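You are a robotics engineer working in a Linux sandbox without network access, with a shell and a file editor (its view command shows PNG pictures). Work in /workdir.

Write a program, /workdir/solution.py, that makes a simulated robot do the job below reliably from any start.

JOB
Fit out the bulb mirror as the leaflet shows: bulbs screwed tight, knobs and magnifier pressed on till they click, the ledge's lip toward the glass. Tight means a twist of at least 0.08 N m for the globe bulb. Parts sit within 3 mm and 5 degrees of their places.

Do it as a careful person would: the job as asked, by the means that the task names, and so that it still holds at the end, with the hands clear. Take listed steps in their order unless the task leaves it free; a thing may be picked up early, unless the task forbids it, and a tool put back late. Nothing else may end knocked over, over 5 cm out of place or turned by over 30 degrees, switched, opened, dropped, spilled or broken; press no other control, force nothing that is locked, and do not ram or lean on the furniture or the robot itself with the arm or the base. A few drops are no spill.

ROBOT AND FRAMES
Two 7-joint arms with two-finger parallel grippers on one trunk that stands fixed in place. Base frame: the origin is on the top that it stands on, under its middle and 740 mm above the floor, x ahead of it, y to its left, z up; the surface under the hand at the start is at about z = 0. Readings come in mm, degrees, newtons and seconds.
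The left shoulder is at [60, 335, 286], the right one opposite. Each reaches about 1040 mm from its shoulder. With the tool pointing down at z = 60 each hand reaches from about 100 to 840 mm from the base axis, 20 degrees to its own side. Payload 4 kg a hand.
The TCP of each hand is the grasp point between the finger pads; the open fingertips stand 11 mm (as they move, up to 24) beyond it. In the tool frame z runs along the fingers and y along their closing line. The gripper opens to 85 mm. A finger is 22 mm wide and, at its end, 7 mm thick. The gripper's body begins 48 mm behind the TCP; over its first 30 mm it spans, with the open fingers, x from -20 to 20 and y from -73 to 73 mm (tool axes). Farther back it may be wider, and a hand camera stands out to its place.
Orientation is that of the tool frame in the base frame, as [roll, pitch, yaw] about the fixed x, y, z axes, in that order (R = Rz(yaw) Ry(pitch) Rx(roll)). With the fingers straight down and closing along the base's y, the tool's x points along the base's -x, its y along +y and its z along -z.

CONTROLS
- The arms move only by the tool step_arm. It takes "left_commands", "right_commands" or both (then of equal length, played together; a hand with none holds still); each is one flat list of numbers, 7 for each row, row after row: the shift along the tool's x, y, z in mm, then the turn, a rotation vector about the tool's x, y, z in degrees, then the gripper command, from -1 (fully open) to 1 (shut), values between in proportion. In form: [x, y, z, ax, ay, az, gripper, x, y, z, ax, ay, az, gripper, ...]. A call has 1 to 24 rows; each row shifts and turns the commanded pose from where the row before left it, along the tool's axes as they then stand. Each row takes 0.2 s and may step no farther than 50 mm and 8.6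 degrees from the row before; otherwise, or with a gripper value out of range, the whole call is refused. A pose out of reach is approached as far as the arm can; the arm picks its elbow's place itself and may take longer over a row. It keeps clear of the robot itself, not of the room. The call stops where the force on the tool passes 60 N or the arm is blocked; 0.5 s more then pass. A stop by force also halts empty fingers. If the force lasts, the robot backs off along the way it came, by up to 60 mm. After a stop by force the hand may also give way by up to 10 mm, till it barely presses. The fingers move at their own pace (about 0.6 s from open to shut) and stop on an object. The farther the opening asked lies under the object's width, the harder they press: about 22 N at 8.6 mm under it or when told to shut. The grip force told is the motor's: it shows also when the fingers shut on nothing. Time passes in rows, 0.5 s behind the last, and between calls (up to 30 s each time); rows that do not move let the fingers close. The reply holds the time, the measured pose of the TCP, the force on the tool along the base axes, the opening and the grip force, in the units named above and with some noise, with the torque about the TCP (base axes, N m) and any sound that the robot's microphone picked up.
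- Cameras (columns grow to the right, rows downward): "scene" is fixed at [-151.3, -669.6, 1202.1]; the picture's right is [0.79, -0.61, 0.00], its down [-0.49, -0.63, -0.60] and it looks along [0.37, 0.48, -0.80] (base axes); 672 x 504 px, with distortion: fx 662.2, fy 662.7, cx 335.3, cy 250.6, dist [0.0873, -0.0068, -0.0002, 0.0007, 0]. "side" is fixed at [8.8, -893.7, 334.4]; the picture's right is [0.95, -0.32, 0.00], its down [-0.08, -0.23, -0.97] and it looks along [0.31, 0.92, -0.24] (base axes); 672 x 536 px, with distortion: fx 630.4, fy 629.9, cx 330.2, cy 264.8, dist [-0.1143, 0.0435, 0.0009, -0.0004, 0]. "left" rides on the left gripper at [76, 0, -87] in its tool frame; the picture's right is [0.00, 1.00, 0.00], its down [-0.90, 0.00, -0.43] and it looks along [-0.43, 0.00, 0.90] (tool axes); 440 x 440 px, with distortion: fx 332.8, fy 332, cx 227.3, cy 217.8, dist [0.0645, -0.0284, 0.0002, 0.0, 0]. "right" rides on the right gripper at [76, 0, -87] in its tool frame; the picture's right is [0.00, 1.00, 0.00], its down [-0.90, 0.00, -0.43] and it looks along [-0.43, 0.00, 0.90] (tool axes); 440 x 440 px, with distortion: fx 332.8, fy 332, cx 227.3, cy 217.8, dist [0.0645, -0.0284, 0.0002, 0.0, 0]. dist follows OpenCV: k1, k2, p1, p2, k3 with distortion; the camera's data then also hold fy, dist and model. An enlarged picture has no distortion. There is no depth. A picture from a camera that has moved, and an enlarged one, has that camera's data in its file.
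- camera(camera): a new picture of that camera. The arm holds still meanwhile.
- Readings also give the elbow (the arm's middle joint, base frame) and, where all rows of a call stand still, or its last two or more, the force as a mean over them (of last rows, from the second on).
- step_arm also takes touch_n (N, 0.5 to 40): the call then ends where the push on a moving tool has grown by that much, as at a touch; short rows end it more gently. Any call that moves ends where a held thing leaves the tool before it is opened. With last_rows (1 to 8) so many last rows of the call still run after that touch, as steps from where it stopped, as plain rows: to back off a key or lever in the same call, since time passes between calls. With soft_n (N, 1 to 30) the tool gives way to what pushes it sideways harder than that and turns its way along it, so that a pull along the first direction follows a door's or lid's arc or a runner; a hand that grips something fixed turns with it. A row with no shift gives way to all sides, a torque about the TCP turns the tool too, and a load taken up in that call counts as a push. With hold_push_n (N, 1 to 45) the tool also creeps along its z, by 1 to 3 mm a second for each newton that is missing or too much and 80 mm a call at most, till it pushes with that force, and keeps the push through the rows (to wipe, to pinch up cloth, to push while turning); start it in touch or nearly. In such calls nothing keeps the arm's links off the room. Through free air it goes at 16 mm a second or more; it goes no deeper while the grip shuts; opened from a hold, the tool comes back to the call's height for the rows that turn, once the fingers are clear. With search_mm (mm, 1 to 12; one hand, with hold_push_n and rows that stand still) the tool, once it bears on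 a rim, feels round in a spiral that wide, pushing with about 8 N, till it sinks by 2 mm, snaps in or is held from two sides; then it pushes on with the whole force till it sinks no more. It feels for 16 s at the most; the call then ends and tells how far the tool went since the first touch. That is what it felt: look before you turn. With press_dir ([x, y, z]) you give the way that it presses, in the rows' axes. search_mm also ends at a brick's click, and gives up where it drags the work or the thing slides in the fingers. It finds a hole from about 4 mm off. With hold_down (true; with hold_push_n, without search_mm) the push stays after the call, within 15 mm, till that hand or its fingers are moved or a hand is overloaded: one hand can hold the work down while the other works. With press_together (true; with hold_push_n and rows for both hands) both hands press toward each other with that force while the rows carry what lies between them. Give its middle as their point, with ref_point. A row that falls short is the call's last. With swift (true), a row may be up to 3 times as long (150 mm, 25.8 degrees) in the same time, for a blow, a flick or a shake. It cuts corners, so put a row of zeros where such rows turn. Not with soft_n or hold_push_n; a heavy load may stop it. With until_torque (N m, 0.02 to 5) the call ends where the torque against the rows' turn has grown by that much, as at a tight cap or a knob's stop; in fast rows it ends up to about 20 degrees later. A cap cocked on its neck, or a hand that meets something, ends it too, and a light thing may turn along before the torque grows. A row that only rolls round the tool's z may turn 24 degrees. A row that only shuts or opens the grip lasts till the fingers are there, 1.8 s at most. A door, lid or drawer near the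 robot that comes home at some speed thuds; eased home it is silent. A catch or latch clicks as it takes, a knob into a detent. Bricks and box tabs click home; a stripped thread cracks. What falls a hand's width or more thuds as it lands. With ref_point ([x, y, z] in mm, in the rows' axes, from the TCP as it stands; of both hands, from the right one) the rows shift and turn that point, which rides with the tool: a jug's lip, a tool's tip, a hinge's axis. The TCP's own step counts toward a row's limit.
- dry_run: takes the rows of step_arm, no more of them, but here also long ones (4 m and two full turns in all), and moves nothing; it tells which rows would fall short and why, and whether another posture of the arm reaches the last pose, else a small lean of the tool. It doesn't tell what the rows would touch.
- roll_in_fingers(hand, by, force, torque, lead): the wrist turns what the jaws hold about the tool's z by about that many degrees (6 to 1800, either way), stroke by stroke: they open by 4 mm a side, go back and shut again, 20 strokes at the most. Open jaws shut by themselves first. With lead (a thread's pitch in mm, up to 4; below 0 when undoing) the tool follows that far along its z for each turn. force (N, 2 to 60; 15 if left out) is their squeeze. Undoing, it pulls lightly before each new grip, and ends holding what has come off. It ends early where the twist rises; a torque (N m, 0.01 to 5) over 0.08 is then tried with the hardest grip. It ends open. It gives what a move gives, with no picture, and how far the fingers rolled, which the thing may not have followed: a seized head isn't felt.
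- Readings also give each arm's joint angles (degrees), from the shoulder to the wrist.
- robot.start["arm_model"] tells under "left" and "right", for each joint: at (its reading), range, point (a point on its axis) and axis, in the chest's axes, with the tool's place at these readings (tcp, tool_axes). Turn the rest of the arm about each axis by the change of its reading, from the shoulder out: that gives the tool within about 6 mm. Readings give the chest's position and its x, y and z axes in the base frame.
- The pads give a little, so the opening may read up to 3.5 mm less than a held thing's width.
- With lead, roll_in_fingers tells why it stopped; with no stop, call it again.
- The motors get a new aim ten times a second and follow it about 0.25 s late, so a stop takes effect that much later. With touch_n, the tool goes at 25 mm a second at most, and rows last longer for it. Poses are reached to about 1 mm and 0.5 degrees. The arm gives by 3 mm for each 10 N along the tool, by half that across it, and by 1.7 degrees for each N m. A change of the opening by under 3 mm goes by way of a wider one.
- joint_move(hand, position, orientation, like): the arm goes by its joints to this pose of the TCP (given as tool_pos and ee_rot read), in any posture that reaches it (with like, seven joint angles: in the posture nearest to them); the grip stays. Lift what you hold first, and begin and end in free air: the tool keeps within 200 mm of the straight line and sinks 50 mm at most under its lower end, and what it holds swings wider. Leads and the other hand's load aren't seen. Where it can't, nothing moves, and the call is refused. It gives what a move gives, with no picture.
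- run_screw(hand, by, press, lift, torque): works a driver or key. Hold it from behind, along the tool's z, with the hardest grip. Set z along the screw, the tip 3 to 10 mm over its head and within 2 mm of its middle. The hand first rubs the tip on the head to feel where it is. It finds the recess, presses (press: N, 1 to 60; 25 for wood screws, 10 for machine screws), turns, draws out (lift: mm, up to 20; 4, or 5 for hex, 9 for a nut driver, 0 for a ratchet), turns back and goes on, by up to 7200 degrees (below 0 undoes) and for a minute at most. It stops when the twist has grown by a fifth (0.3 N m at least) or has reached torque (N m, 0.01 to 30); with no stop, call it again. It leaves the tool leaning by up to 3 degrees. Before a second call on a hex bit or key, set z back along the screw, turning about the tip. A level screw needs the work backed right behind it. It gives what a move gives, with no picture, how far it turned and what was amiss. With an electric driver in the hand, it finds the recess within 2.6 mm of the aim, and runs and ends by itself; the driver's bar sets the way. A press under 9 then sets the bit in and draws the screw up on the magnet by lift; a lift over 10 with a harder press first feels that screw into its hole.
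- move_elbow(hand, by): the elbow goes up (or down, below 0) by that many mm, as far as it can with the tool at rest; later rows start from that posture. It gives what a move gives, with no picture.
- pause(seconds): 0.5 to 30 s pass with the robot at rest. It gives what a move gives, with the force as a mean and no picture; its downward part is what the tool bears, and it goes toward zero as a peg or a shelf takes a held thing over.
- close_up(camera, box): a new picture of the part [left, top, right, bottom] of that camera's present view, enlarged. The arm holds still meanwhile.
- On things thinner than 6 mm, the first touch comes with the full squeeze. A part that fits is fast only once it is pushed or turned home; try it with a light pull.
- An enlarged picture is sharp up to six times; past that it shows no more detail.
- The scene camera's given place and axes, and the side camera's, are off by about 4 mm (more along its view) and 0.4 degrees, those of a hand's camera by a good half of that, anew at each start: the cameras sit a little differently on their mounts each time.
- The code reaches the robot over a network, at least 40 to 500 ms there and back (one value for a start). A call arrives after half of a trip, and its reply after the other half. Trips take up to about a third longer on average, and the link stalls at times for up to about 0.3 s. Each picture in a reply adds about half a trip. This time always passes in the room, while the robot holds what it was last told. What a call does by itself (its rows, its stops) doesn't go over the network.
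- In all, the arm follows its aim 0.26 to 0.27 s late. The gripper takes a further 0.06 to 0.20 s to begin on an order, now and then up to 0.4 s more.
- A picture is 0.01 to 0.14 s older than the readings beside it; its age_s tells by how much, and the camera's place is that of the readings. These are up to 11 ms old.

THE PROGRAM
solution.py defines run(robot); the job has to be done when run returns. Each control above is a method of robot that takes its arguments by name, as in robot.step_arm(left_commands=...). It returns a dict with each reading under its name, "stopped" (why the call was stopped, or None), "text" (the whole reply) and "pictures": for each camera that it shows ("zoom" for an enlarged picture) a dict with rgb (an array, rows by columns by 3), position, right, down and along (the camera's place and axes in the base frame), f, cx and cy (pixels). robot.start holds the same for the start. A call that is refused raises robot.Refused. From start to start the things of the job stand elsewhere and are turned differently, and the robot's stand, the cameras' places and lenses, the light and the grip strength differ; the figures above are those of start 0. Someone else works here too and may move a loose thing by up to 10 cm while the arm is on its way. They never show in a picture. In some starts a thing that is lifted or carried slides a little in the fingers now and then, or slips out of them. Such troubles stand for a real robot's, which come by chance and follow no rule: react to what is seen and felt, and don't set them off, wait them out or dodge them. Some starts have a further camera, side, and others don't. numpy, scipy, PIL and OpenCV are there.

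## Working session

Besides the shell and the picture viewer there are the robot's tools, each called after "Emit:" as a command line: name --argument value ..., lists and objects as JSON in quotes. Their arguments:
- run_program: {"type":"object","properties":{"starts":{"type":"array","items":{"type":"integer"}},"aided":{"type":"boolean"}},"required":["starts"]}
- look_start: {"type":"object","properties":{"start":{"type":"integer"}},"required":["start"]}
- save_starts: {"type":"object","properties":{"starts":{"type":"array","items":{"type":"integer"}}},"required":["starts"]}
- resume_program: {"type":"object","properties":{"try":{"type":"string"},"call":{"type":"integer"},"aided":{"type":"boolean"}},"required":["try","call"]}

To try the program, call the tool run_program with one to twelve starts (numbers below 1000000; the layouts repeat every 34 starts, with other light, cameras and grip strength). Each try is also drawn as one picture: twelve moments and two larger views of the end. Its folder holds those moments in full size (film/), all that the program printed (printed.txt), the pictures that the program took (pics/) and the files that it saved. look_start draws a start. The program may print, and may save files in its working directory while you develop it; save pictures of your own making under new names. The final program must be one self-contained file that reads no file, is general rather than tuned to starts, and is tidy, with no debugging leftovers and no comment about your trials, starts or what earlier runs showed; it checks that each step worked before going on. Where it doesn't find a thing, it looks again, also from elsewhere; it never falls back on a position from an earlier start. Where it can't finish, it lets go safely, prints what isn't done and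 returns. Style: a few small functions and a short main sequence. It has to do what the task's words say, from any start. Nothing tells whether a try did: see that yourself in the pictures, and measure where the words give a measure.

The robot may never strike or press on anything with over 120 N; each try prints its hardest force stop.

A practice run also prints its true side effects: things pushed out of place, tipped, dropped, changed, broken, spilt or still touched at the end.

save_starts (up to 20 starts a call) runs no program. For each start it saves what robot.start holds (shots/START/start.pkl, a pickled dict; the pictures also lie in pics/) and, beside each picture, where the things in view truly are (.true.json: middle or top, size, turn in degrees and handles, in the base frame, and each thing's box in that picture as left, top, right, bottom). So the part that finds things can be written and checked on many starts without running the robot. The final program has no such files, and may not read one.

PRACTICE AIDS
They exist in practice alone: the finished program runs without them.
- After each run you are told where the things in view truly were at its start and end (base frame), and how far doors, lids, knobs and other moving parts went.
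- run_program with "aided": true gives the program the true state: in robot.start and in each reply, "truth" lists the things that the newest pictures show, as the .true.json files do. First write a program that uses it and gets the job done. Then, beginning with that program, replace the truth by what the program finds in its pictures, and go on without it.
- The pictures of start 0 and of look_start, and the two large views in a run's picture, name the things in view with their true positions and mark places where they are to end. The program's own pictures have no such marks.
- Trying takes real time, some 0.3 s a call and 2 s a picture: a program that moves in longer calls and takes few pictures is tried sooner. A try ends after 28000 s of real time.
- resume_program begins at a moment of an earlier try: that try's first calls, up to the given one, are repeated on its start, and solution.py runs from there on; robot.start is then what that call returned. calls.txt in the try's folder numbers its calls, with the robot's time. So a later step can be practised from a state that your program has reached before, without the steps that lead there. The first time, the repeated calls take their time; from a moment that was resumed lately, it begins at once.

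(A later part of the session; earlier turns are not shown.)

```bash
cd /workdir && cat src/40_arms.py src/50_planning.py
```

```text
# ---------------------------------------------------------------- arms

UPPER_ARM, FOREARM, WRIST = 421, 314, 310
DOWN = turn(x=180)
LEVEL = 180  # with the TCP this high, the hand and its load pass over all parts


class Link:
    """Calls the robot's controls, keeps the newest readings and notes a click."""

    def __init__(self, robot):
        self.robot, self.readings, self.clicked = robot, dict(robot.start), False

    def call(self, control, **arguments):
        try:
            reply = getattr(self.robot, control)(**arguments)
        except self.robot.Refused as refusal:
            raise Trouble(f"{control} was refused: {refusal}") from None
        self.readings.update(reply)
        self.clicked |= any(line.startswith("heard") and "snap" in line for line in reply["text"].splitlines())
        return reply


def straight(waypoints, step=42):
    """The poses, a row apart, on straight lines from the first waypoint through the others."""
    poses = []
    for start, end in zip(waypoints, waypoints[1:]):
        six = difference(start, end)
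        count = int(max(norm(six[:3]) / step, norm(six[3:]) / 7.5)) + 1
        poses += [start @ nudge(six * k / count) for k in range(1, count + 1)]
    return poses


class Arm:
    """An arm with its gripper and camera. Its load is the held part, with a pose in the tool's axes."""

    def __init__(self, link, side):
        self.link, self.side, self.sign = link, side, 1 if side == "left" else -1
        self.shoulder = np.array([60, 335 * self.sign, 286])
        self.opening, self.load, self.mount = 85, None, np.zeros(6)
        self.lens = link.readings["pictures"][side]
        self.eye = inv(self.pose) @ camera_of(self.lens)

    def reading(self, name):
        return self.link.readings[f"{self.side}_{name}"]

    @property
    def pose(self):
        return pose(self.reading("tool_pos"), Rotation.from_euler("xyz", self.reading("ee_rot"), True).as_matrix())

    @property
    def width(self):
        return self.reading("width")

    @property
    def held(self):
        """The pose of the load in the base frame."""
        return self.pose @ self.load.pose

    def hand_pieces(self):
        return [apply(self.pose, piece) for piece in finger_pieces(self.width) + BODY]

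    def load_pieces(self):
        return [apply(self.pose, piece) for piece in self.load.pieces()] if self.load else []

    def stance(self, tool):
        """A pose as the TCP's height, the wrist's radius and bearing from the shoulder, the twist, and the lean."""
        x, y, _ = tool[:3, 3] - WRIST * tool[:3, 2] - self.shoulder
        wrist, heading = complex(x, y), complex(tool[0, 0] - tool[1, 1], tool[1, 0] + tool[0, 1])
        lean = complex(*tool[:2, 2]) * abs(wrist) / wrist
        return np.r_[tool[2, 3], abs(wrist), np.angle([wrist, wrist / heading], True), lean.real, lean.imag, tool[2, 2]]

    def pose_at(self, height, radius, bearing, twist, *lean):
        axes = (turn(z=bearing) @ tipped(-Z, np.array(lean)) @ DOWN @ turn(z=twist))[:3, :3]
        x, y, _ = self.shoulder + apply(turn(z=bearing), radius * X) + WRIST * axes[:, 2]
        return pose((x, y, height), axes)

    def posture(self, tool):
        """Roughly the joints' angles with the elbow up: bearing, upper arm's pitch, elbow, wrist's roll, bend, twist."""
        x, y, rise = tool[:3, 3] - WRIST * tool[:3, 2] - self.shoulder
        cosine = (x * x + y * y + rise * rise - UPPER_ARM ** 2 - FOREARM ** 2) / (2 * UPPER_ARM * FOREARM)
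        elbow = np.arccos(min(max(cosine, -1), 1))
        pitch = np.arctan2(np.hypot(x, y), rise) - np.angle(UPPER_ARM + FOREARM * np.exp(1j * elbow))
        bearing, pitch, elbow = np.degrees([np.arctan2(y, x), pitch, elbow])
        hand = turn(y=-pitch - elbow) @ turn(z=-bearing) @ tool
        roll = np.arctan(hand[1, 2] / (hand[0, 2] + np.copysign(0.05, hand[0, 2])))
        twist = np.angle(-complex(hand[0, 0] + hand[1, 1], hand[1, 0] - hand[0, 1]) * np.exp(-1j * roll))
        return bearing, pitch, elbow, *np.degrees([roll, np.arccos(0.9999 * hand[2, 2]), twist])

    def strain(self, tool):
        """How near the pose takes the joints to their ends: 0 at ease, infinite if too near."""
        bearing, _, elbow, roll, bend, twist = self.posture(tool)
        shares = np.abs([bearing / 150, (elbow - 83) / 59, bend / 106])
        if shares.max() > 1:
            return np.inf
        return 0.06 * (shares ** 4 / (1.03 - shares)).sum() + 0.3 * (roll / 70) ** 4 + 0.3 * (twist / 130) ** 8

    def rows(self, poses):
        rows = [np.r_[difference(start, end), 1 - 2 * self.opening / 85] for start, end in zip([self.pose] + poses, poses)]
        return {f"{self.side}_commands": np.round(rows, 4).ravel().tolist()}

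    def reaches(self, waypoints):
        return "every row is in reach" in self.link.call("dry_run", **self.rows(waypoints))["text"]

    def move(self, *waypoints, step=42, **options):
        """Goes through the waypoints, and returns why it was stopped, if it was."""
        poses, stopped = straight([self.pose, *waypoints], step), None
        while poses and not stopped:
            stopped, poses = self.link.call("step_arm", **self.rows(poses[:24]), **options)["stopped"], poses[24:]
        if self.load and self.width < 5:
            name, self.load = self.load.shape.name, None
            raise Trouble(f"the {name} slipped from the {self.side} hand")
        return stopped

    def go(self, *waypoints, **options):
        stopped = self.move(*waypoints, **options)
        if stopped or norm(difference(self.pose, waypoints[-1])) > 12:
            raise Trouble(f"the {self.side} hand did not arrive: {stopped or 'out of reach'}")

    def settle(self, goal, within=0.6):
        """Goes to a pose nearby, and corrects till the hand is that close sideways."""
        self.go(goal, step=15)
        for _ in range(8):
            if norm(self.pose[:2, 3] - goal[:2, 3]) < within and abs(self.pose[2, 3] - goal[2, 3]) < 1.2:
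                break
            self.go(self.pose @ nudge(0.7 * difference(self.pose, goal)))

    def push(self, force, rows=6, **options):
        """Presses straight down with that force."""
        self.move(*[self.pose] * rows, hold_push_n=force, press_dir=(-self.pose[2, :3]).tolist(), **options)

    def open(self, opening):
        self.opening, self.load = opening, None
        self.move(self.pose)

    def grasp(self, part, grip):
        """Shuts the fingers on a part, which centres it between them."""
        self.open(0)
        if abs(self.width + 1 - grip.width) > 3.5:
            self.open(opening_for(grip.width))
            raise Trouble(f"the {self.side} hand missed the {part.shape.name}")
        self.load = Thing(part.shape, inv(self.pose) @ part.pose)
        self.load.pose[1, 3] = inv(grip.pose)[1, 3]

    def straighten(self, goal):
        """Goes by the joints to a pose with the fingers down, so that the elbow is up and the wrist untwisted."""
        bearing, pitch, elbow, _, bend, twist = self.posture(goal)
        self.link.call("joint_move", hand=self.side, position=goal[:3, 3].tolist(),
                       orientation=Rotation.from_matrix(goal[:3, :3]).as_euler("xyz", True).tolist(),
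                       like=[-self.sign * bearing, pitch, 0, elbow, 0, bend, self.sign * twist])

    def look(self, point=None, radius=None):
        """A view of the hand's camera, enlarged to that radius around the point if one is given."""
        middle = half = len(self.lens["rgb"]) / 2
        if point is not None:
            x, y, depth = apply(inv(self.pose @ self.eye), point)
            scale, size = self.lens["f"] / depth, 2 * half
            half = np.clip(scale * radius, size / 12, half)
            middle = np.clip([self.lens["cx"] + scale * x, self.lens["cy"] + scale * y], half, size - half)
        window = np.r_[np.full(2, middle) - half, np.full(2, middle) + half].astype(int).tolist()
        return View(self.link.call("close_up", camera=self.side, box=window)["pictures"]["zoom"], self)


# ---------------------------------------------------------------- planning

# A site: where a part's origin ends up in the frame's axes, and how far above that it is let go and first touches.
Site = namedtuple("Site", "name shape seat rest entry")
SITES = ([Site("the ledge", LEDGE, shift(*SLOT, 7.5), 0, 15.5)]
         + [Site(f"the {side} knob", KNOB, shift(*pin, 12), 3, 10) for side, pin in zip(("left", "right"), KNOB_PINS)]
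         + [Site("the magnifier", MAGNIFIER, shift(*MAGNIFIER_PIN, 11), 3, 10)]
         + [Site(f"bulb {k + 1}", BULB, shift(*socket, 35.5), 8.5, 20) for k, socket in enumerate(SOCKETS)])

Option = namedtuple("Option", "cost arm grip")

# A way to bring a part: the options that pick it and that place it, and its pose where it changes hands.
Way = namedtuple("Way", "cost pick take meeting")

LOW = 40  # what is lower than this may rise by as much again under the trunk's overhanging top


class Relief:
    """The height of things over each ground cell, without and with what overhangs, and widened by several margins."""

    MARGINS, PENALTIES = (2, 6, 10, 18), (np.inf, 2.0, 0.8, 0.3)

    def __init__(self, pieces):
        self.heights = np.zeros((2, *GROUND.shape[:2]), np.float32)
        for piece in pieces:
            patch = tuple(slice(index.min(), index.max() + 1) for index in cells(piece))
            planes = ConvexHull(piece).equations
            upward = planes[:, 2] + 1e-7
            bounds = -(GROUND[patch] @ planes[:, :2].T + planes[:, 3]) / upward
            top, bottom = bounds[..., upward > 0].min(axis=2), bounds[..., upward < 0].max(axis=2)
            for heights in self.heights[int(piece[:, 2].min() > 2 * LOW):]:
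                heights[patch] = np.maximum(heights[patch], top * (top > bottom))
        discs = [norm(np.indices((margin + 1,) * 2).T * CELL - margin) < margin + 1 for margin in self.MARGINS]
        self.widened = np.array([np.dstack([cv2.dilate(heights, disc.astype(np.uint8)) + 1 for disc in discs])
                                 for heights in self.heights])

    def lifts(self, points):
        """For each margin, how far the points would have to rise to be clear."""
        return (self.widened[(1 * (points[:, 2] > LOW), *cells(points))] - points[:, 2:]).max(axis=0)

    def crowding(self, points):
        return sum(penalty for penalty, lift in zip(self.PENALTIES, self.lifts(points)) if lift > 0.01)


def lean_of(tool):
    return np.degrees(np.arccos(-0.999999 * tool[2, 2]))


def effort(arm, tool, relief, points):
    """How awkward it is for the hand, made of these points, to come down to that pose; infinite if it can't."""
    cost = arm.strain(tool) + arm.strain(raised(tool, max(LEVEL - tool[2, 3], 0)))
    if cost == np.inf:
        return cost
    across = max(-arm.sign * tool[1, 3], 0)
    return cost + across / 300 + lean_of(tool) / 30 + (lean_of(tool) / 40) ** 2 + relief.crowding(apply(tool, points))


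def cheapest(options):
    """The options that are possible, the cheapest first; each begins with its cost."""
    return sorted((option for option in options if option[0] < np.inf), key=lambda option: option[0])


def way_in(part):
    """Shifts of a grip on the part that lead down to it; near the trunk they come in from the side."""
    aside = shift(*50 * unit(part.centre[:2]) * (norm(part.centre[:2]) < 140))
    return raised(aside, 70), raised(aside, LOW), shift(z=LOW)


def ways_to_pick(arms, part, relief):
    """Grips on a resting part, each lifted as far as it takes to keep the fingers off what is under them."""
    above = way_in(part)[0]
    for grip in GRIPS[part.shape]:
        tool, points = part.pose @ grip.pose, skin(grip.width, opening_for(grip.width))
        if lean_of(tool) < 56 and abs(tool[2, 1]) < 0.45:
            lift = max(relief.lifts(apply(tool, points))[0], 0)
            if lift < 7.5:
                tool = raised(tool, lift)
                extra = 0.2 * lift + 4 * abs(tool[2, 1]) + relief.crowding(apply(above @ tool, points))
                lifted = Grip(inv(part.pose) @ tool, grip.width)
                yield from (Option(extra + effort(arm, tool, relief, points), arm, lifted) for arm in arms)


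def ways_to_place(arm, grip, shape, where, relief):
    """The poses of the tool, with their costs, that put a part with that grip there; round parts may be turned."""
    if lean_of(grip.pose) > 81 or shape is LEDGE and grip.width > 20:
        return []
    tools = [where @ turn(z=yaw) @ grip.pose for yaw in ([0] if shape is LEDGE else range(0, 360, 15))]
    points = skin(grip.width, opening_for(grip.width))
    return cheapest((effort(arm, tool, relief, points), tool) for tool in tools)


def with_placing(options, shape, where, relief, count=60):
    """The first options again, with the cost of placing the part added."""
    return cheapest(option._replace(cost=option.cost + cost) for option in options[:count]
                    for cost, _ in ways_to_place(option.arm, option.grip, shape, where, relief)[:1])


def hands_apart(giving, taking):
    """Whether the second grip can come in along its fingers and close while the first one holds and lets go."""
    points = skin(taking.width, opening_for(taking.width))
    points = np.vstack([apply(inv(giving.pose) @ taking.pose @ shift(z=-back), points) for back in (0, 15, 40)])
    pieces = finger_pieces(giving.width) + finger_pieces(opening_for(giving.width)) + BODY
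    return all((np.c_[points, np.ones(len(points))] @ ConvexHull(piece).equations.T).max(axis=1).min() > 2
               for piece in pieces)


def meetings(giving, taking):
    """Poses of a part in mid-air, with their costs, at which both hands come down on it like a V."""
    first, second = giving.grip.pose[:3, 2], taking.grip.pose[:3, 2]
    up, across = -unit(first + second + 1e-3 * giving.grip.pose[:3, 0]), unit(first - second) * taking.arm.sign
    upright = pose(axes=np.array([np.cross(across, up), across, up]))
    for x, yaw, pitch in product((360, 420), range(-60, 61, 20), (0, -20, 20)):
        where = shift(x, 0, 200) @ turn(z=yaw) @ turn(y=pitch) @ upright
        yield sum(hand.arm.strain(where @ hand.grip.pose @ shift(z=-back))
                  for hand, back in product((giving, taking), (0, 130))) + abs(pitch) / 100 + abs(yaw) / 100, where


def ways_to_hand_over(arms, picks, shape, where, relief):
    """Ways in which one hand picks the part and the other takes it over."""
    takes = [Option(0, arm, grip) for arm, grip in product(arms, GRIPS[shape]) if lean_of(grip.pose) < 21]
    takes = with_placing(takes, shape, where, relief, len(takes))
    pairs = cheapest((pick.cost + take.cost + abs(angle(pick.grip.pose[:3, 2], take.grip.pose[:3, 2]) - 90) / 20, pick, take)
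                     for pick, take in product(picks[:20], takes) if pick.arm is not take.arm)
    pairs = islice((pair for pair in pairs[:150] if hands_apart(pair[1].grip, pair[2].grip)), 20)
    return [Way(cost + more + 2, pick, take, meeting) for cost, pick, take in pairs
            for more, meeting in cheapest(meetings(pick, take))[:1]]


def ways_to_look(arm, point, relief, leans=(15, 0, -12), distances=(270, 340)):
    """Poses of the tool, with their costs, from which its camera sees the point at a slant."""
    sight = apply(turn(y=-20), Z)
    for azimuth, lean, distance in product(range(0, 360, 15), leans, distances):
        tool = shift(*point) @ turn(z=azimuth) @ turn(y=lean) @ DOWN @ shift(*-distance * sight - arm.eye[:3, 3])
        ray = np.linspace(point, apply(tool, arm.eye[:3, 3]), 40)[4:]
        cost = 2 * arm.strain(tool) + (leans[0] - lean) / 25 + distance / 300 + min(relief.crowding(ray), 1.5)
        yield cost + 4 * relief.crowding(apply(raised(tool, -20), skin(85))), tool


def routes(arm, goal, relief):
    """Waypoints to the goal, with their costs: up to a level, round the shoulder, and down."""
    points = np.vstack([skin(round(arm.width))] + (arm.load.pieces() if arm.load else []))
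    for level, bulge in product((LEVEL, 260, 340), (0, 0.5, 1)):
        start, end = arm.stance(arm.pose), arm.stance(goal)
        start[0], end[0] = max(start[0], level), max(end[0], level)
        start[3] += 360 * round((arm.sign * arm.reading("joint angles")[6] - start[3]) / 360)
        stances = np.linspace(start, end, 9)
        stances[:, 1] += bulge * np.sin(np.linspace(0, np.pi, 9)) * (380 - stances[:, 1])
        waypoints = [arm.pose_at(*stance) for stance in stances]
        costs = [min(arm.strain(tool), 3) + relief.crowding(apply(raised(tool, -15), points))
                 for tool in straight(waypoints, 25)]
        yield np.mean(costs) + level / 1000 + bulge / 10, waypoints + [goal]


def ways_to_screw(arm, where, relief):
    """Poses for the start of a stroke, with their costs and how far the hand is free to turn from there."""
    tools = [where @ shift(z=11.5) @ DOWN @ turn(z=yaw) for yaw in range(0, 360, 10)]
    costs = np.array([effort(arm, tool, relief, skin(40, 58)) for tool in tools])
    for start, steps in product(range(36), (9, 6, 4, 2)):
        yield np.take(costs, range(start, start + steps + 1), mode="wrap").max() + 6 / steps, arm, tools[start], 10 * steps
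```

```bash
cd /workdir && cat src/60_work.py src/70_skills.py
```

```text
# ---------------------------------------------------------------- the work place

COUNTS = {shape: sum(site.shape is shape for site in SITES) for shape in FINDERS}


class Cell:
    """The two arms, and what is known of the things before them."""

    def __init__(self, robot):
        self.link = Link(robot)
        self.arms = [Arm(self.link, side) for side in ("left", "right")]
        self.frame, self.fixtures, self.loose, self.filled = None, [], [], []
        self.last_put, self.picked_at = None, []

    def other(self, arm):
        return self.arms[arm is self.arms[0]]

    def nearest(self, point):
        return min(self.arms, key=lambda arm: norm(arm.shoulder - point))

    def seat(self, site, height=0):
        return self.frame.pose @ site.seat @ shift(z=height)

    def parts(self):
        return [Thing(site.shape, self.seat(site)) for site in self.filled] + self.loose

    def relief(self, without=None, arm=None):
        """The relief of all things but one, and of that arm's hand."""
        things = [thing for thing in self.fixtures + self.parts() if thing is not without]
        hand = arm.hand_pieces() + arm.load_pieces() if arm else []
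        return Relief(TRUNK.pieces + [piece for thing in things for piece in thing.pieces()] + hand)


def home_of(arm):
    return shift(290, 530 * arm.sign, 300) @ turn(z=35 * arm.sign) @ DOWN


def try_travel(cell, arm, goal, *beyond):
    """Takes the hand over everything to the goal, if there is a way and it can go on to the poses beyond."""
    relief = cell.relief(arm=cell.other(arm))
    for _, waypoints in cheapest(routes(arm, goal, relief))[:3]:
        if arm.reaches(waypoints + list(beyond)):
            arm.go(*waypoints)
            return True
    return False


def park(cell, arm):
    """Takes the hand to its side of the table, and raises the elbow if it has swung aside and the joints allow it."""
    home = home_of(arm)
    if norm(difference(arm.pose, home)) > 20 and not try_travel(cell, arm, home):
        arm.go(raised(arm.pose, max(330 - arm.pose[2, 3], 0)))
        arm.straighten(home)
    if abs(arm.reading("joint angles")[2]) > 20:
        with suppress(Trouble):
            arm.straighten(home)


def travel(cell, arm, goal, *beyond):
    """Like try_travel, with the other hand put out of the way first."""
    park(cell, cell.other(arm))
    return try_travel(cell, arm, goal, *beyond)


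def alike(tool, others):
    """How many of the other poses are nearly the same."""
    return sum(norm(difference(tool, other)) < 22 for other in others)


def hover(cell, options, *shifts):
    """Of options that end with an arm and a tool pose, returns the first that can be reached by way of these shifts
    of its pose, and goes to the first of them."""
    tried = {arm: [] for arm in cell.arms}
    for option in options:
        arm, tool = option[-2:]
        if len(tried[arm]) < 10 and not alike(tool, tried[arm]):
            if travel(cell, arm, *[step @ tool for step in shifts], tool):
                return option
            tried[arm].append(tool)
    raise Trouble("no hand can get there")


def look_around(cell, arm, point, radius, count=2):
    """Slanting views of the point from different sides, each enlarged to that radius."""
    options, views = cheapest(ways_to_look(arm, point, cell.relief())), []
    arm.open(85)
    for _ in range(count):
        _, _, tool = hover(cell, [(cost, arm, tool) for cost, tool in options])
        views.append(arm.look(point, radius))
        options = cheapest((cost + np.interp(angle(other[:2, 0], tool[:2, 0]), (0, 90, 120, 180), (4, 0, 0, 1)), other)
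                           for cost, other in options)
    return views


def watch(cell, holder):
    """Brings the other hand's camera, if it can get there, to where it sees the held part from the side."""
    arm = cell.other(holder)
    options = ways_to_look(arm, holder.held[:3, 3], cell.relief(arm=holder), (30, 15), (340, 420))
    arm.open(85)
    for _, tool in cheapest((cost + abs(angle(tool[:2, 0], holder.pose[:2, 0]) - 125) / 60, tool)
                            for cost, tool in options)[:12]:
        if try_travel(cell, arm, tool):
            return


def find_fixtures(cell, views):
    cell.frame = find_frame(views)
    cell.fixtures = [cell.frame, find_facing(views, BOARD, (220, 480), 6), find_facing(views, LEAFLET, (420, 680), 0)]


def find_parts(cell, views):
    """Lists the parts that are still loose, taking the clearest finds that rest on something and overlap no other."""
    cell.loose = []
    heights = cell.relief().heights[0]
    finds = [(-agreeing, Thing(shape, where)) for shape, finder in FINDERS.items()
             for agreeing, where in finder(views, SEARCHED) if agreeing > 0.4]
    for _, find in cheapest(finds):
        floor, lowest = heights[cells(find.centre)], np.vstack(find.pieces())[:, 2].min()
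        rests = floor - 3 < find.centre[2] and -6 < lowest < 56
        alone = all(norm(part.centre[:2] - find.centre[:2]) > 24 for part in cell.parts())
        if rests and alone and sum(part.shape is find.shape for part in cell.parts()) < COUNTS[find.shape]:
            cell.loose.append(find)


def survey(cell, offset):
    """Looks over the whole table with both hands and finds everything afresh."""
    views = []
    for arm in cell.arms:
        arm.open(85)
        for x, y in ((230, 360), (450, 360), (450, 200), (230, 200), (230, 40), (450, 40)):
            if travel(cell, arm, shift(x + offset[0], y * arm.sign + offset[1], 400) @ turn(z=-90 * arm.sign) @ DOWN):
                views.append(arm.look())
    find_fixtures(cell, views)
    for arm in cell.arms[::-1]:
        views += look_around(cell, arm, cell.frame.centre, 400, 3)
    calibrate(views, cell.frame)
    find_fixtures(cell, views)
    find_parts(cell, views)


def inspect(cell, part):
    """Measures a loose part from close by."""
    views = look_around(cell, cell.nearest(part.centre), part.centre, 65)
    finds = FINDERS[part.shape](views, norm(GROUND - part.centre[:2]) < 60)
    finds = cheapest((-agreeing, where) for agreeing, where in finds
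                     if agreeing > 0.4 and norm(where[:3, 3] - part.centre) < 25)
    if not finds:
        raise Trouble(f"the {part.shape.name} is no longer where it was")
    part.pose = finds[0][1]


def refit_frame(cell, views, hidden=()):
    for view in views:
        view.hide([piece for part in cell.parts() for piece in part.pieces()] + list(hidden))
    where, agreeing = fit(views, FRAME, cell.frame.pose, sigma=(4, 4, 0.5, 0.15, 0.15, 1.5))
    if agreeing < 0.4:
        raise Trouble("the frame is no longer where it was")
    cell.frame.pose = where


def refit_load(cell, arm, radius):
    """Measures with both cameras how the held part sits between the pads, and returns their views."""
    views = [hand.look(arm.held[:3, 3], radius) for hand in (arm, cell.other(arm))]
    views[1].hide(arm.hand_pieces())
    where, agreeing = fit(views, arm.load.shape, arm.held, sigma=(3, 1, 3, 2, 8, 1), axes=arm.pose[:3, :3])
    if agreeing < 0.25:
        raise Trouble(f"the {arm.load.shape.name} has shifted in the fingers")
    arm.load.pose = inv(arm.pose) @ where
    return views


# ---------------------------------------------------------------- the steps of the job

LEAD, TIGHT = 2.8, 0.2  # the bulbs' thread in mm a turn, and their twist in N m
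ATTEMPTS = 14


def plan(cell, part, site):
    """The ways to bring the part to the site: with one hand, from hand to hand, or by way of a better spot."""
    where, relief = cell.seat(site, site.rest), cell.relief(without=part)
    picks = cheapest(pick._replace(cost=pick.cost + alike(part.pose @ pick.grip.pose, cell.picked_at))
                     for pick in ways_to_pick(cell.arms, part, relief))
    ways = [Way(pick.cost, pick, pick, None) for pick in with_placing(picks, part.shape, where, relief)]
    if not ways or ways[0].cost > 4:
        ways += ways_to_hand_over(cell.arms, picks, part.shape, where, relief)
    detour = 30 if part is cell.last_put else 7
    return cheapest(ways + [Way(pick.cost + detour, pick, None, None) for pick in picks])


def pick_up(cell, part, ways):
    """Picks the part up in the first way that is in reach, and returns that way."""
    shifts = way_in(part)
    way, arm, tool = hover(cell, [(way, way.pick.arm, part.pose @ way.pick.grip.pose) for way in ways], *shifts)
    where, agreeing = fit([arm.look(part.centre, 65)], part.shape, part.pose, sigma=(3, 3, 1, 2, 2, 2))
    if agreeing < 0.25 or norm(where[:3, 3] - part.centre) > 6:
        raise Trouble(f"the {part.shape.name} is no longer where it was")
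    cell.picked_at.append(tool)
    arm.open(opening_for(way.pick.grip.width))
    arm.go(*[step @ tool for step in shifts[1:]])
    arm.go(raised(tool, 3), step=5, touch_n=4)
    arm.settle(tool, 1)
    arm.grasp(part, way.pick.grip)
    cell.loose.remove(part)
    arm.go(*[step @ arm.pose for step in shifts[::-1]], step=15)
    return way


def free_spots(cell, arm):
    """Poses of the tool, with their costs, that put the held part, leaning as it is now, on the work board."""
    relief, points = cell.relief(), np.vstack([skin(round(arm.width), 85), *arm.load.pieces()])
    for spot in apply(cell.fixtures[1].pose, box((-90, -20, 50), range(-400, 401, 50), [0])):
        room = relief.crowding(spot + lathe((0, 2), (25, 2), (50, 2), sides=12))
        room += 4 * arm.strain(shift(*spot) @ DOWN)
        for yaw in range(0, 360, 45):
            tool = shift(*spot) @ turn(z=yaw) @ shift(*-arm.held[:3, 3]) @ arm.pose
            tool = raised(tool, relief.lifts(apply(tool, points))[0])
            yield room + effort(arm, tool, relief, points), arm, tool


def set_down(cell, arm):
    """Lowers the held part onto a free spot, or where it is if there is none in reach, and lets go."""
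    with suppress(Trouble):
        hover(cell, cheapest(free_spots(cell, arm)), shift(z=25))
    arm.move(raised(arm.pose, -arm.pose[2, 3]), step=3, touch_n=3)
    if arm.load:
        cell.last_put = Thing(arm.load.shape, arm.held)
        cell.loose.append(cell.last_put)
    arm.open(opening_for(arm.width))
    arm.go(raised(arm.pose, 50), step=15)


def hand_over(cell, giver, take, meeting):
    """Passes the held part to the other hand."""
    taker, grasping = take.arm, meeting @ take.grip.pose
    taker.open(opening_for(take.grip.width))
    if not (travel(cell, giver, meeting @ inv(giver.load.pose))
            and try_travel(cell, taker, grasping @ shift(z=-130), grasping)):
        raise Trouble("the hands can't meet")
    refit_load(cell, giver, 55)
    part = Thing(giver.load.shape, giver.held)
    grasping = part.pose @ take.grip.pose
    try:
        taker.go(grasping @ shift(z=-45))
        taker.go(grasping @ shift(z=-2), step=5, touch_n=5)
        taker.settle(grasping, 1)
        taker.grasp(part, take.grip)
        giver.open(opening_for(giver.width))
    finally:
        empty = giver if taker.load else taker
        empty.move(empty.pose @ shift(z=-130), step=25)


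def aim(cell, arm, site):
    """Looks at the frame and the held part, and returns the tool's pose at which the part is home."""
    watch(cell, arm)
    refit_frame(cell, refit_load(cell, arm, 110), arm.load_pieces())
    seat = cell.seat(site)
    if site.shape is not LEDGE:
        seat = pose(seat[:3, 3], (tipped(arm.held[:3, 2], seat[:3, 2]) @ arm.held)[:3, :3])
    return seat @ inv(arm.load.pose)


def insert(arm, site, goal):
    """Lowers the held part into its place, feeling for it if need be; tells whether it went in."""
    def height():
        return arm.pose[2, 3] - goal[2, 3]

    arm.settle(raised(goal, site.entry + 3), 0.5)
    arm.move(raised(goal, site.rest - 3), step=3, touch_n=4)
    if height() > site.entry - 3:
        arm.push(9, search_mm=4)
    if height() < site.entry - 3:
        arm.push(10)
    return height() < site.rest + 3


def place(cell, arm, site):
    """Puts the held part into its site, and lets go only once it is in."""
    width = round(arm.width)
    for _ in range(4):
        grip = Grip(inv(arm.load.pose), width)
        ways = ways_to_place(arm, grip, site.shape, cell.seat(site, site.rest), cell.relief())
        hover(cell, [(arm, tool) for _, tool in ways], shift(z=site.entry - site.rest + 30))
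        if insert(arm, site, aim(cell, arm, site)):
            cell.filled.append(site)
            arm.open(opening_for(width))
            arm.go(raised(arm.pose, 50), step=15)
            return
        arm.go(raised(arm.pose, 30), step=10)
    raise Trouble(f"{site.name} does not go in")


def bring(cell, site):
    """Takes the easiest loose part of the right kind to the site, or to a spot where it is easier to take."""
    parts = [part for part in cell.loose if part.shape is site.shape]
    for part in sorted(parts, key=lambda part: angle(part.pose[:3, 2], Z) // 30):
        inspect(cell, part)
        ways = plan(cell, part, site)
        if ways:
            _, pick, take, meeting = pick_up(cell, part, ways)
            if take is None:
                return set_down(cell, pick.arm)
            if take is not pick:
                hand_over(cell, pick.arm, take, meeting)
            return place(cell, take.arm, site)
    raise Trouble(f"no {site.shape.name} is to be seen that a hand can take")


def press(cell, site):
    """Presses a knob or the magnifier home with the shut fingers."""
    top, relief = cell.seat(site, site.shape.pieces[0][:, 2].max()), cell.relief()
    tools = [top @ turn(z=yaw) @ DOWN @ shift(z=-fingertip(0)) for yaw in range(0, 360, 15)]
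    _, arm, tool = hover(cell, cheapest((effort(arm, tool, relief, skin(0)), arm, tool)
                                        for arm, tool in product(cell.arms, tools)), shift(z=45))
    arm.open(0)
    arm.settle(raised(tool, site.entry), 1)
    arm.move(raised(tool, -3), step=3, touch_n=4)
    for force in (30, 45):
        if not cell.link.clicked:
            arm.push(force, 10)
    arm.go(raised(arm.pose, 40), step=15)


def screw(cell, site):
    """Turns a bulb that stands in its socket, stroke by stroke, till it is tight."""
    relief = cell.relief()
    ways = cheapest(way for arm in cell.arms for way in ways_to_screw(arm, cell.seat(site), relief))
    sweep, arm, tool = hover(cell, [(sweep, arm, tool) for _, arm, tool, sweep in ways], shift(z=60))
    arm.open(58)
    arm.go(tool, step=5, touch_n=5)
    for _ in range(1600 // sweep):
        arm.settle(tool, 1)
        reply = cell.link.call("roll_in_fingers", hand=arm.side, by=sweep, torque=TIGHT, lead=LEAD)
        if reply["stopped"]:
            break
    arm.go(raised(arm.pose, 50), step=15)
    if "rose to the torque" not in (reply["stopped"] or ""):
        raise Trouble(f"{site.name} did not get tight: {reply['stopped']}")


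def check(cell, site):
    """Looks whether the part sits in its place; if it does not even stand there, the site counts as empty again."""
    seat = cell.seat(site)
    views = look_around(cell, cell.nearest(seat[:3, 3]), seat[:3, 3], 110)
    sigma = (4, 4, 6) + (0.5 if site.shape is BULB else 3,) * 3
    where, agreeing = fit(views, site.shape.sunk(1.5 - site.seat[2, 3]), seat, sigma)
    refit_frame(cell, views)
    off = difference(cell.seat(site), where)
    if agreeing < 0.3 or norm(off[:2]) > 4 or off[2] > site.rest + 3.5:
        cell.filled.remove(site)
    if site not in cell.filled or norm(off[:3]) > 2.5 or norm(off[3:5]) > 5:
        cell.link.clicked = False
        raise Trouble(f"{site.name} does not sit right")


def fit_out(cell, site):
    """Does one step of the leaflet."""
    for _ in range(3):
        if site not in cell.filled:
            cell.link.clicked = False
            bring(cell, site)
    if site not in cell.filled:
        raise Trouble(f"there is no good grip on the {site.shape.name}")
    if site.shape is BULB:
        screw(cell, site)
    elif site.shape is not LEDGE and not cell.link.clicked:
        press(cell, site)
    check(cell, site)


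def clear_hands(cell):
    """Puts down what the hands hold and takes them away."""
    for arm in sorted(cell.arms, key=lambda arm: arm.load is not None):
        with suppress(Trouble):
            arm.move(raised(arm.pose, max(LEVEL - arm.pose[2, 3], 0)), step=15)
        with suppress(Trouble):
            if arm.load:
                set_down(cell, arm)
            park(cell, arm)


def run(robot):
    cell, left = Cell(robot), list(SITES)
    for arm in cell.arms:
        arm.go(shift(-80, 60 * arm.sign, 90) @ arm.pose)
        arm.straighten(home_of(arm))
    for attempt in range(ATTEMPTS):
        try:
            survey(cell, 30 * directions(ATTEMPTS)[attempt, :2] * bool(attempt))
            while left:
                fit_out(cell, left[0])
                left.pop(0)
            break
        except Trouble as trouble:
            print(f"Looking again, as {trouble}.")
        finally:
            clear_hands(cell)
    print(f"Not done: {', '.join(site.name for site in left)}." if left else "The mirror is fitted out.")
```

```bash
cd /workdir && cat dev/trace.py dev/fast.py dev/off.py dev/t7.py dev/t8.py dev/t10.py dev/t11.py dev/t12.py dev/t13.py dev/t14.py dev/surv.py; cat tools/ov.sh; ls runs
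```

```text
# ======== dev tracing (not part of the final program)
import sys, time, json, traceback, pickle
np.set_printoptions(precision=1, suppress=True, linewidth=200)
_LOG = []
def _p(*a):
    _LOG[0].write(' '.join(str(x) for x in a) + '\n'); _LOG[0].flush()
_S = dict(n=0, t=0, truth=[], link=None, depth=0)
def _v(a, d=1): return '[' + ','.join(f'{x:.{d}f}' for x in np.ravel(a)) + ']'
def _T(T): return f'{_v(T[:3,3])}z{_v(T[:3,2],2)}'
_call = Link.call
def _traced_call(self, control, **k):
    _S['n'] += 1; _S['link'] = self
    try: r = _call(self, control, **k)
    except Trouble as e:
        _p('   !', control, e); raise
    _S['t'] = self.readings['time']
    if r.get('truth') is not None and control == 'close_up': _S['truth'] = r['truth']
    side = k.get('hand') or k.get('camera') or ('left' if 'left_commands' in k else 'right')
    R = self.readings
    extra = [l[:110] for l in r['text'].split('\n') if not l.startswith(('left_', 'right_', 'chest', 'time')) and 'joints allow' not in l and l]
    if control == 'dry_run':
        if 'every row is in reach' not in r['text']: _p(f"    #{_S['n']} dry {side[0]} NO", r['text'][:260].replace('\n', ' '))
        return r
    opts = {a: b for a, b in k.items() if a in ('touch_n', 'hold_push_n', 'search_mm', 'by', 'soft_n')}
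    if control == 'close_up': extra = ''
    rows = len(k.get(side + '_commands', [])) // 7
    _p(f"    #{_S['n']} {R['time']:.1f} {side[0]} {control[:5]}{rows or ''} {opts or ''} p={R[side+'_tool_pos']} r={R[side+'_ee_rot']} F={R[side+'_wrist_force']} M={R[side+'_wrist_torque']} w={R[side+'_width']} J={_v(R[side+'_joint angles'],0)} {extra or ''}".replace(', ', ','))
    return r
Link.call = _traced_call
def _truth(name, near):
    ts = [t for t in _S['truth'] if t['name'].endswith(name) and 'centre' in t]
    if not ts: return 'no truth'
    t = min(ts, key=lambda t: norm(np.array(t['centre']) - near))
    return f"true {t['centre']} yaw {t['yaw']} T{t['tilt']} err {_v(near - np.array(t['centre']))}"
_MID = {'bulb': (0, 0, -16), 'ledge': (0, 4.5, 0), 'frame': (0, -5, -11)}
def _thing(shape, T):
    return f"{shape.name} {_T(T)} T{angle(T[:3,2],Z):.1f} " + _truth(shape.name, apply(T, _MID.get(shape.name, (0, 0, 0))))
def _wrap(name, after=None, before=None):
    f = globals()[name]
    def g(*a, **k):
        t = time.process_time()
        _p(f"> {name} t={_S['t']:.0f} #{_S['n']}", before(*a) if before else '')
        try: r = f(*a, **k)
        except Trouble as e:
            _p(f"< {name} TROUBLE {e}"); raise
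        if after: _p(f"< {name} cpu {time.process_time()-t:.1f}", after(r, *a))
        return r
    globals()[name] = g
_fit = fit
def fit(views, shape, guess, *a, **k):
    where, ag = _fit(views, shape, guess, *a, **k)
    if sys._getframe(1).f_code.co_name not in ('<listcomp>', 'best_fit'):
        _p(f"  fit[{sys._getframe(1).f_code.co_name}] ag={ag:.2f} d={_v(difference(guess, where))}", _thing(shape, where))
        _S.setdefault('fits', []).append(dict(n=_S['n'], by=sys._getframe(1).f_code.co_name, shape=shape.name, guess=guess, where=where, views=[(v.n, v.tool, v.arm.mount, v.arm.side, v.width) for v in views]))
    return where, ag
_init = View.__init__
def _vinit(self, picture, arm):
    _init(self, picture, arm); self.n = _S['n']; self.width = arm.width
    _S.setdefault('views', {})[self.n] = dict(tool=self.tool, side=arm.side, width=arm.width, mount=arm.mount, truth=_S['truth'])
View.__init__ = _vinit
_wrap('survey', lambda r, cell, o: '\n'.join([''] + [f"  mount {a.side} {_v(a.mount,2)}" for a in cell.arms] + [f"  {t.shape.name} {_T(t.pose)} yaw {np.degrees(np.arctan2(t.pose[1,0],t.pose[0,0])):.1f}" for t in cell.fixtures + cell.loose]))
_wrap('fit_out', lambda r, *a: 'DONE ' + a[1].name, lambda cell, site: site.name)
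_wrap('inspect', lambda r, cell, part: _thing(part.shape, part.pose), lambda cell, part: _T(part.pose))
_wrap('plan', lambda r, cell, part, site: [f"{w.pick.arm.side[0]} {w.cost:.1f} w{w.pick.grip.width} lean{lean_of(part.pose@w.pick.grip.pose):.0f} rel{lean_of(w.pick.grip.pose):.0f} {'direct' if w.take is w.pick else 'move' if w.take is None else 'hand'}" for w in r[:2]])
_wrap('insert', lambda r, arm, site, goal: f"in={r} off={_v(arm.pose[:3,3]-goal[:3,3])}", lambda arm, site, goal: _T(goal))
_wrap('check', lambda r, cell, site: '')
for _n in ('watch', 'pick_up', 'hand_over', 'place', 'press', 'screw', 'set_down', 'clear_hands'): _wrap(_n)
_agreement = agreement
def agreement(views, shape, where):
    ag = _agreement(views, shape, where)
    if sys._getframe(1).f_code.co_name not in ('fit',): _p(f"  agreement[{sys._getframe(1).f_code.co_name}] {ag:.2f}", _thing(shape, where))
    return ag
_print = print
def print(*a):
    _p('PRINT', *a); _print(f"[{_S['t']:.0f}]", *a)
_run = run
def run(robot):
    _LOG.append(open('log.txt', 'w'))
    try: _run(robot)
    except Exception:
        _p(traceback.format_exc()); _print(traceback.format_exc()[-600:])
    pickle.dump({k: _S.get(k) for k in ('fits', 'views')}, open('trace.pkl', 'wb'))


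# ======== dev: no screwing, few attempts
ATTEMPTS = 5
def screw(cell, site): _p('(screw skipped)')
_check = check
def check(cell, site):
    if site.shape is not BULB: _check(cell, site)
"""offline harness: loads src/ and run pictures"""
import sys,glob,json,os,time
sys.path.insert(0,'/workdir/tools')
from grid import load
from mont import mont
from lay import truth
_src=''.join(open(f).read() for f in sorted(glob.glob('/workdir/src/*.py')))
open('/tmp/sol_all.py','w').write(_src)
exec(compile(_src,'/tmp/sol_all.py','exec'))
np.set_printoptions(precision=2,suppress=True,linewidth=170)
_a=np.array([-0.4316,0,0.9021]); _CAM=pose((76,0,-87),np.c_[Y,np.cross(_a,Y),_a])
class FakeArm:
    def __init__(s,side): s.side=side; s.mount=np.zeros(6); s.width=85; s.pose=np.eye(4)
def mkview(f,arm,width=85,tool=None):
    p=load(f); g=pose(p['position'],np.c_[p['right'],p['down'],p['along']])
    arm.pose=g@inv(_CAM) if tool is None else tool; arm.width=width
    v=View(p,arm); v.file=f; return v
def run8(s):
    d=f'/workdir/runs/008_start{s}'; meta=json.load(open(d+'/meta.json')); arms={k:FakeArm(k) for k in('left','right')}; V=[]
    for f,m in zip(sorted(glob.glob(d+'/pics/*zoom.png')),meta):
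        v=mkview(f,arms[m['side']],85,pose(m['p'],np.array(m['R']))); v.tag=m['tag']; V.append(v)
    return V,arms
def draw(view,items,s=2,span=None):
    im=cv2.resize(view.tints['any'][...,::-1].astype(np.uint8),None,fx=s,fy=s,interpolation=cv2.INTER_CUBIC)
    cs,_=cv2.findContours(cv2.resize(view.free.astype(np.uint8),None,fx=s,fy=s,interpolation=cv2.INTER_NEAREST),cv2.RETR_LIST,cv2.CHAIN_APPROX_SIMPLE); cv2.drawContours(im,cs,-1,(255,255,0),1)
    for shape,T in items:
        M=inv(view.camera)@T
        P,t,_,c,_=edges(view,shape,M,span or 1)
        for u in view.pixels(P,M)[0]: cv2.circle(im,tuple(np.round((u+.5)*s-.5).astype(int)),1 if s>1 else 0,(0,200,0),-1)
        if span:
            for u in t[c>.5]: cv2.circle(im,tuple(np.round((u+.5)*s-.5).astype(int)),0,(0,0,255),-1)
    return im
def tr(s,name): return [t for t in truth(s%34) if t['name'].endswith(name)]
def true_frame(s):
    t=tr(s,'frame')[0]; return shift(*t['centre'][:2],40)@turn(z=t['yaw'])@shift(y=5)
def crop(view,items,P,half=60,size=220,span=None):
    px,d=view.pixels(np.array([P],float)); h=half*view.f/d[0]; s=4
    im=draw(view,items,s,span); c=(px[0]+.5)*s
    k=size/(2*h*s); M=np.array([[k,0,size/2-k*c[0]],[0,k,size/2-k*c[1]]])
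    return cv2.warpAffine(im,M,(size,size),flags=cv2.INTER_AREA)
def show(T): return f"{T[:3,3].round(0)}t{angle(T[:3,2],Z):.0f}"
"""offline planner test on true layouts"""
exec(open('/workdir/dev/off.py').read())
import pickle
class FakeRobot:
    class Refused(Exception): pass
    def __init__(s,n): s.start=pickle.load(open(f'/workdir/shots/{n}/start.pkl','rb'))
def true_cell(n):
    cell=Cell(FakeRobot(n)); cell.frame=Thing(FRAME,true_frame(n))
    b=tr(n,'holder')[0]; B=shift(*b['centre'][:2],6)@turn(z=b['yaw']+90)@shift(y=-290)
    l=tr(n,'leaflet')[0]; L=shift(*l['centre'][:2],0)@turn(z=l['yaw']+90)@shift(x=-96.5)
    cell.fixtures=[cell.frame,Thing(BOARD,B),Thing(LEAFLET,L)]
    return cell
if __name__=='__main__':
  for n in map(int,sys.argv[1:]):
    cell=true_cell(n); t=time.time(); R=cell.relief(); print(n,'relief',round(time.time()-t,2),len(skin(40,56)))
    for arm in cell.arms:
        print(arm.stance(arm.pose),np.array(arm.posture(arm.pose)),arm.reading('joint angles'),abs(arm.pose_at(*arm.stance(arm.pose))-arm.pose).max(), np.array(arm.posture(home_of(arm))))
        T=shift(300,100,100)@turn(z=40)@turn(20,30)@DOWN; print(abs(arm.pose_at(*arm.stance(T))-T).max())
    cv2.imwrite('v/a.png',np.clip(R.heights*2,0,255).astype(np.uint8))
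__name__='x'; exec(open('/workdir/dev/t7.py').read())
def true_parts(cell,n,flip=0):
    P=[]
    for sh in FINDERS:
        for t in tr(n,sh.name):
            c=np.array(t['centre'])
            if sh is LEDGE:
                T=shift(*c)@turn(z=t['yaw']+flip)@turn(x=90)@shift(y=-4.5)
                T[2,3]+= (0.2+ (6 if c[2]>10 else 0)) - np.vstack(Thing(sh,T).pieces())[:,2].min()
            elif sh is BULB: T=shift(*c)@turn(z=flip+t['yaw'])@turn(x=t['tilt'])@shift(z=15.8)
            else: T=shift(*c)
            if sh is BULB and t['tilt']: T[2,3]=max(T[2,3],20)
            if sh in(KNOB,MAGNIFIER) and t['tilt']: T[2,3]+=1
            P.append(Thing(sh,T))
    return P
for n in map(int,sys.argv[1:]):
    cell=true_cell(n); cell.loose=true_parts(cell,n); o=f'{n}:'; t0=time.time()
    for site in SITES:
        parts=sorted([p for p in cell.loose if p.shape is site.shape],key=lambda p:angle(p.pose[:3,2],Z)//30)
        if not parts: o+=' none'; continue
        p=parts[0]; W=plan(cell,p,site)
        looks=cheapest(ways_to_look(cell.nearest(p.centre),p.centre,cell.relief()))
        if not W: o+=f' [{site.shape.name[0]} FAIL {p.centre.round()}]'
        else:
            co,pk,tk,m=W[0]; o+=f" {site.shape.name[0]}{pk.arm.side[0].upper()}{co:.1f}/{lean_of(p.pose@pk.grip.pose):.0f}"+(f'>H{lean_of(m@pk.grip.pose):.0f}' if m is not None else '' if tk else '>MOVE')
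        if len(looks)<20 or looks[0][0]>1.5: o+=f'(look{len(looks)} {looks[0][0]:.1f})'
        if site.shape is BULB:
            w=cheapest(w for a in cell.arms for w in ways_to_screw(a,cell.seat(site),cell.relief(without=p)))
            if not w or w[0][3]<90 or w[0][0]>1.2: o+=f'(screw {w[0][3]} {w[0][0]:.1f})' if w else '(NOSCREW)'
        cell.loose.remove(p); cell.filled.append(site)
    print(o,round(time.time()-t0),'s',flush=True)
exec(open('/workdir/dev/off.py').read())
import pickle,functools
@functools.lru_cache(None)
def fits(run): return pickle.load(open(f'/workdir/runs/{run}/trace.pkl','rb'))
@functools.lru_cache(None)
def picmap(run):
    fs=sorted(glob.glob(f'/workdir/runs/{run}/pics/*_zoom.png'),key=lambda f:int(os.path.basename(f).split('_')[0]))
    return dict(zip(sorted(fits(run)['views']),fs))
def view_n(run,n,mount=None,arm=None):
    d=fits(run)['views'][n]; a=arm or FakeArm(d['side'])
    if arm is None: a.mount=d['mount'] if mount is None else mount
    v=mkview(picmap(run)[n],a,d['width'],d['tool']); v.truth=d['truth']; v.n=n; return v
def views_for(run,F): return [view_n(run,n,mount) for n,tool,mount,side,width in F['views']]
def grid(ims,cols,size,out='v/a.png'):
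    ims=[cv2.resize(i,(size,size),interpolation=cv2.INTER_AREA) for i in ims]
    while len(ims)%cols: ims.append(np.zeros_like(ims[0]))
    cv2.imwrite(out,np.vstack([np.hstack(ims[j:j+cols]) for j in range(0,len(ims),cols)]))
"""rebuild a cell from a log"""
__name__='x'; exec(open('/workdir/dev/t7.py').read()); exec(open('/workdir/dev/t10.py').read().split('\n',1)[1])
import re
SH={s.name:s for s in (FRAME,BOARD,LEAFLET,KNOB,MAGNIFIER,BULB,LEDGE)}
def mkpose(p,z,yaw):
    z=unit(np.array(z,float)); h=np.array([np.cos(np.radians(yaw)),np.sin(np.radians(yaw)),0])
    x=unit(h-np.dot(h,z)*z) if abs(z[2])<0.7 else unit(h-Z*np.dot(h,z)/z[2])
    return pose(p,np.c_[x,np.cross(z,x),z])
def log_cell(run,k=0):
    s=int(run.split('start')[1]); cell=Cell(FakeRobot(s%34)); txt=open(f'/workdir/runs/{run}/log.txt').read().split('< survey')[k+1].split('> fit_out')[0]
    T=[Thing(SH[m[0]],mkpose(eval(m[1]),eval(m[2]),float(m[3]))) for m in re.findall(r'^  ([a-z ]+?) (\[.*?\])z(\[.*?\]) yaw (\S+)',txt,re.M)]
    cell.fixtures,cell.loose=T[:3],T[3:]; cell.frame=T[0]; return cell
"""inspect views of all traced runs: list of (run, shape name, guess centre, [n...])"""
exec(open('/workdir/dev/t10.py').read())
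import re
def inspections(pattern='01[3-9]*'):
    for d in sorted(glob.glob('/workdir/runs/'+pattern)):
        run=os.path.basename(d)
        if not os.path.exists(d+'/trace.pkl'): continue
        txt=open(d+'/log.txt').read()
        for m in re.finditer(r'^> inspect t=\d+ #\d+ (\[.*?\])z.*?\n(.*?)^< inspect cpu \S+ (\w+) (.*?)$',txt,re.S|re.M):
            if 'TROUBLE' in m[2]: continue
            ns=[int(x) for x in re.findall(r'#(\d+) \S+ [lr] close',m[2])]
            yield run,m[3],np.array(eval(m[1])),ns,m[4]
def truth_near(v,name,c):
    ts=[t for t in v.truth if t['name'].endswith(name) and 'centre' in t]
    return min(ts,key=lambda t:norm(np.array(t['centre'])-c))
exec(open('/workdir/dev/t11.py').read())
def ledge(p,z,up=1):
    z=unit(np.array(z,float)); y=unit(up*Z-z*z[2]*up); return Thing(LEDGE,pose(p,np.c_[np.cross(y,z),y,z]))
def bulb(p,z): return Thing(BULB,shift(*p)@tipped(Z,np.array(z,float)))
def other_gap(arm,tool):
    P=apply(tool,np.outer(np.linspace(-80,-310,6),Z)); return norm(P[:,:2]-arm.shoulder[:2]*[1,-1]).round()
def report(n,part,k,count=4):
    cell=true_cell(n); cell.filled=SITES[:k]; cell.loose=[part]; t=time.time()
    W=plan(cell,part,SITES[k]); print(n,part.shape.name,len(W),round(time.time()-t,1),'s'); seen=[]
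    for w in W:
        T=part.pose@w.pick.grip.pose
        if alike(T,seen): continue
        seen.append(T)
        print(f"   {w.pick.arm.side[0]} {w.cost:.1f} (pick {w.pick.cost:.1f}) w{w.pick.grip.width} lean{lean_of(T):.0f} rel{lean_of(w.pick.grip.pose):.0f} {'direct' if w.take is w.pick else 'move' if w.take is None else 'hand'} z{T[:3,2].round(2)} x{T[:3,0].round(2)} gap{other_gap(w.pick.arm,T)}")
        if len(seen)>=count: break
if sys.argv[0].endswith('t13.py'):
    report(29,ledge([186.8,-285,7.6],[.38,-.93,.04]),0)
    report(3,ledge([207.9,-447.4,8.3],[.94,.33,-.01]),0)
    report(0,ledge([402.1,-296.8,13.7],[-.93,.32,.19],-1),0)
    report(5,ledge([140.4,-210.9,8.5],[-.83,.53,-.14]),0)
    report(5,bulb([128.8,234.7,21],[-.92,-.09,-.39]),9)
    report(8,bulb([84.1,31.1,21],[.33,.85,.42]),9)
exec(open('/workdir/dev/t11.py').read())
def survey_views(run,k=0):
    txt=open(f'/workdir/runs/{run}/log.txt').read().split('> survey')[k+1]; body,res=txt.split('< survey',1)
    arms={s:FakeArm(s) for s in('left','right')}
    V=[view_n(run,int(n),arm=arms[fits(run)['views'][int(n)]['side']]) for n in re.findall(r'#(\d+) \S+ [lr] close',body)]
    for s,m in re.findall(r'mount (\w+) (\[.*?\])',res)[:2]: arms[s].mount=np.array(eval(m))
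    return V
"""how well did each survey list the parts? compares with the truth at the end (loose parts)"""
import re,sys,glob,collections
for f in sorted(glob.glob('/workdir/runs/'+sys.argv[1]+'/log.txt')):
    txt=open(f).read(); out=[]; done=collections.Counter()
    for m in re.finditer(r'< survey cpu.*?\n((?:  .*\n)+)|< insert cpu \S+ in=True|^> fit_out t=\d+ #\d+ (.*)',txt,re.M):
        if m[2]: cur=m[2].split()[-1] if not m[2].startswith('bulb') else 'bulb'
        elif m[1]:
            c=collections.Counter(l.split()[0] for l in m[1].splitlines())+done
            out.append(f"{c['ledge']}{c['knob']}{c['magnifier']}{c['bulb']}")
        else: done[cur]+=1
    print(f.split('/')[-2],' '.join(o if o!='1216' else '.' for o in out), re.findall(r'< survey TROUBLE (.*)',txt))
#!/bin/bash
# overview of a traced run
grep -v "^    #\|^  work\|^  leafl\|^  mount\|^> watch\|^> plan\|^< check\|^> check\|screw skipped\|^> inspect\|^< fit_out\|^> clear\|^> pick_up\|^> insert\|^> place" /workdir/runs/$1/log.txt | cut -c1-${2:-190}
003_start0
004_start4
005_start4
006_start4
007_start4
008_start35
008_start37
008_start39
008_start40
008_start42
008_start44
008_start47
008_start48
008_start54
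008_start58
008_start63
008_start67
009_start4
010_start14
011_start14
011_start4
012_start14
013_start11
013_start31
013_start4
014_start0
014_start11
014_start27
014_start29
014_start3
014_start31
014_start5
014_start8
015_start8
016_start69
016_start71
016_start74
016_start76
016_start78
016_start81
016_start82
016_start88
016_start89
016_start92
016_start94
016_start97
```

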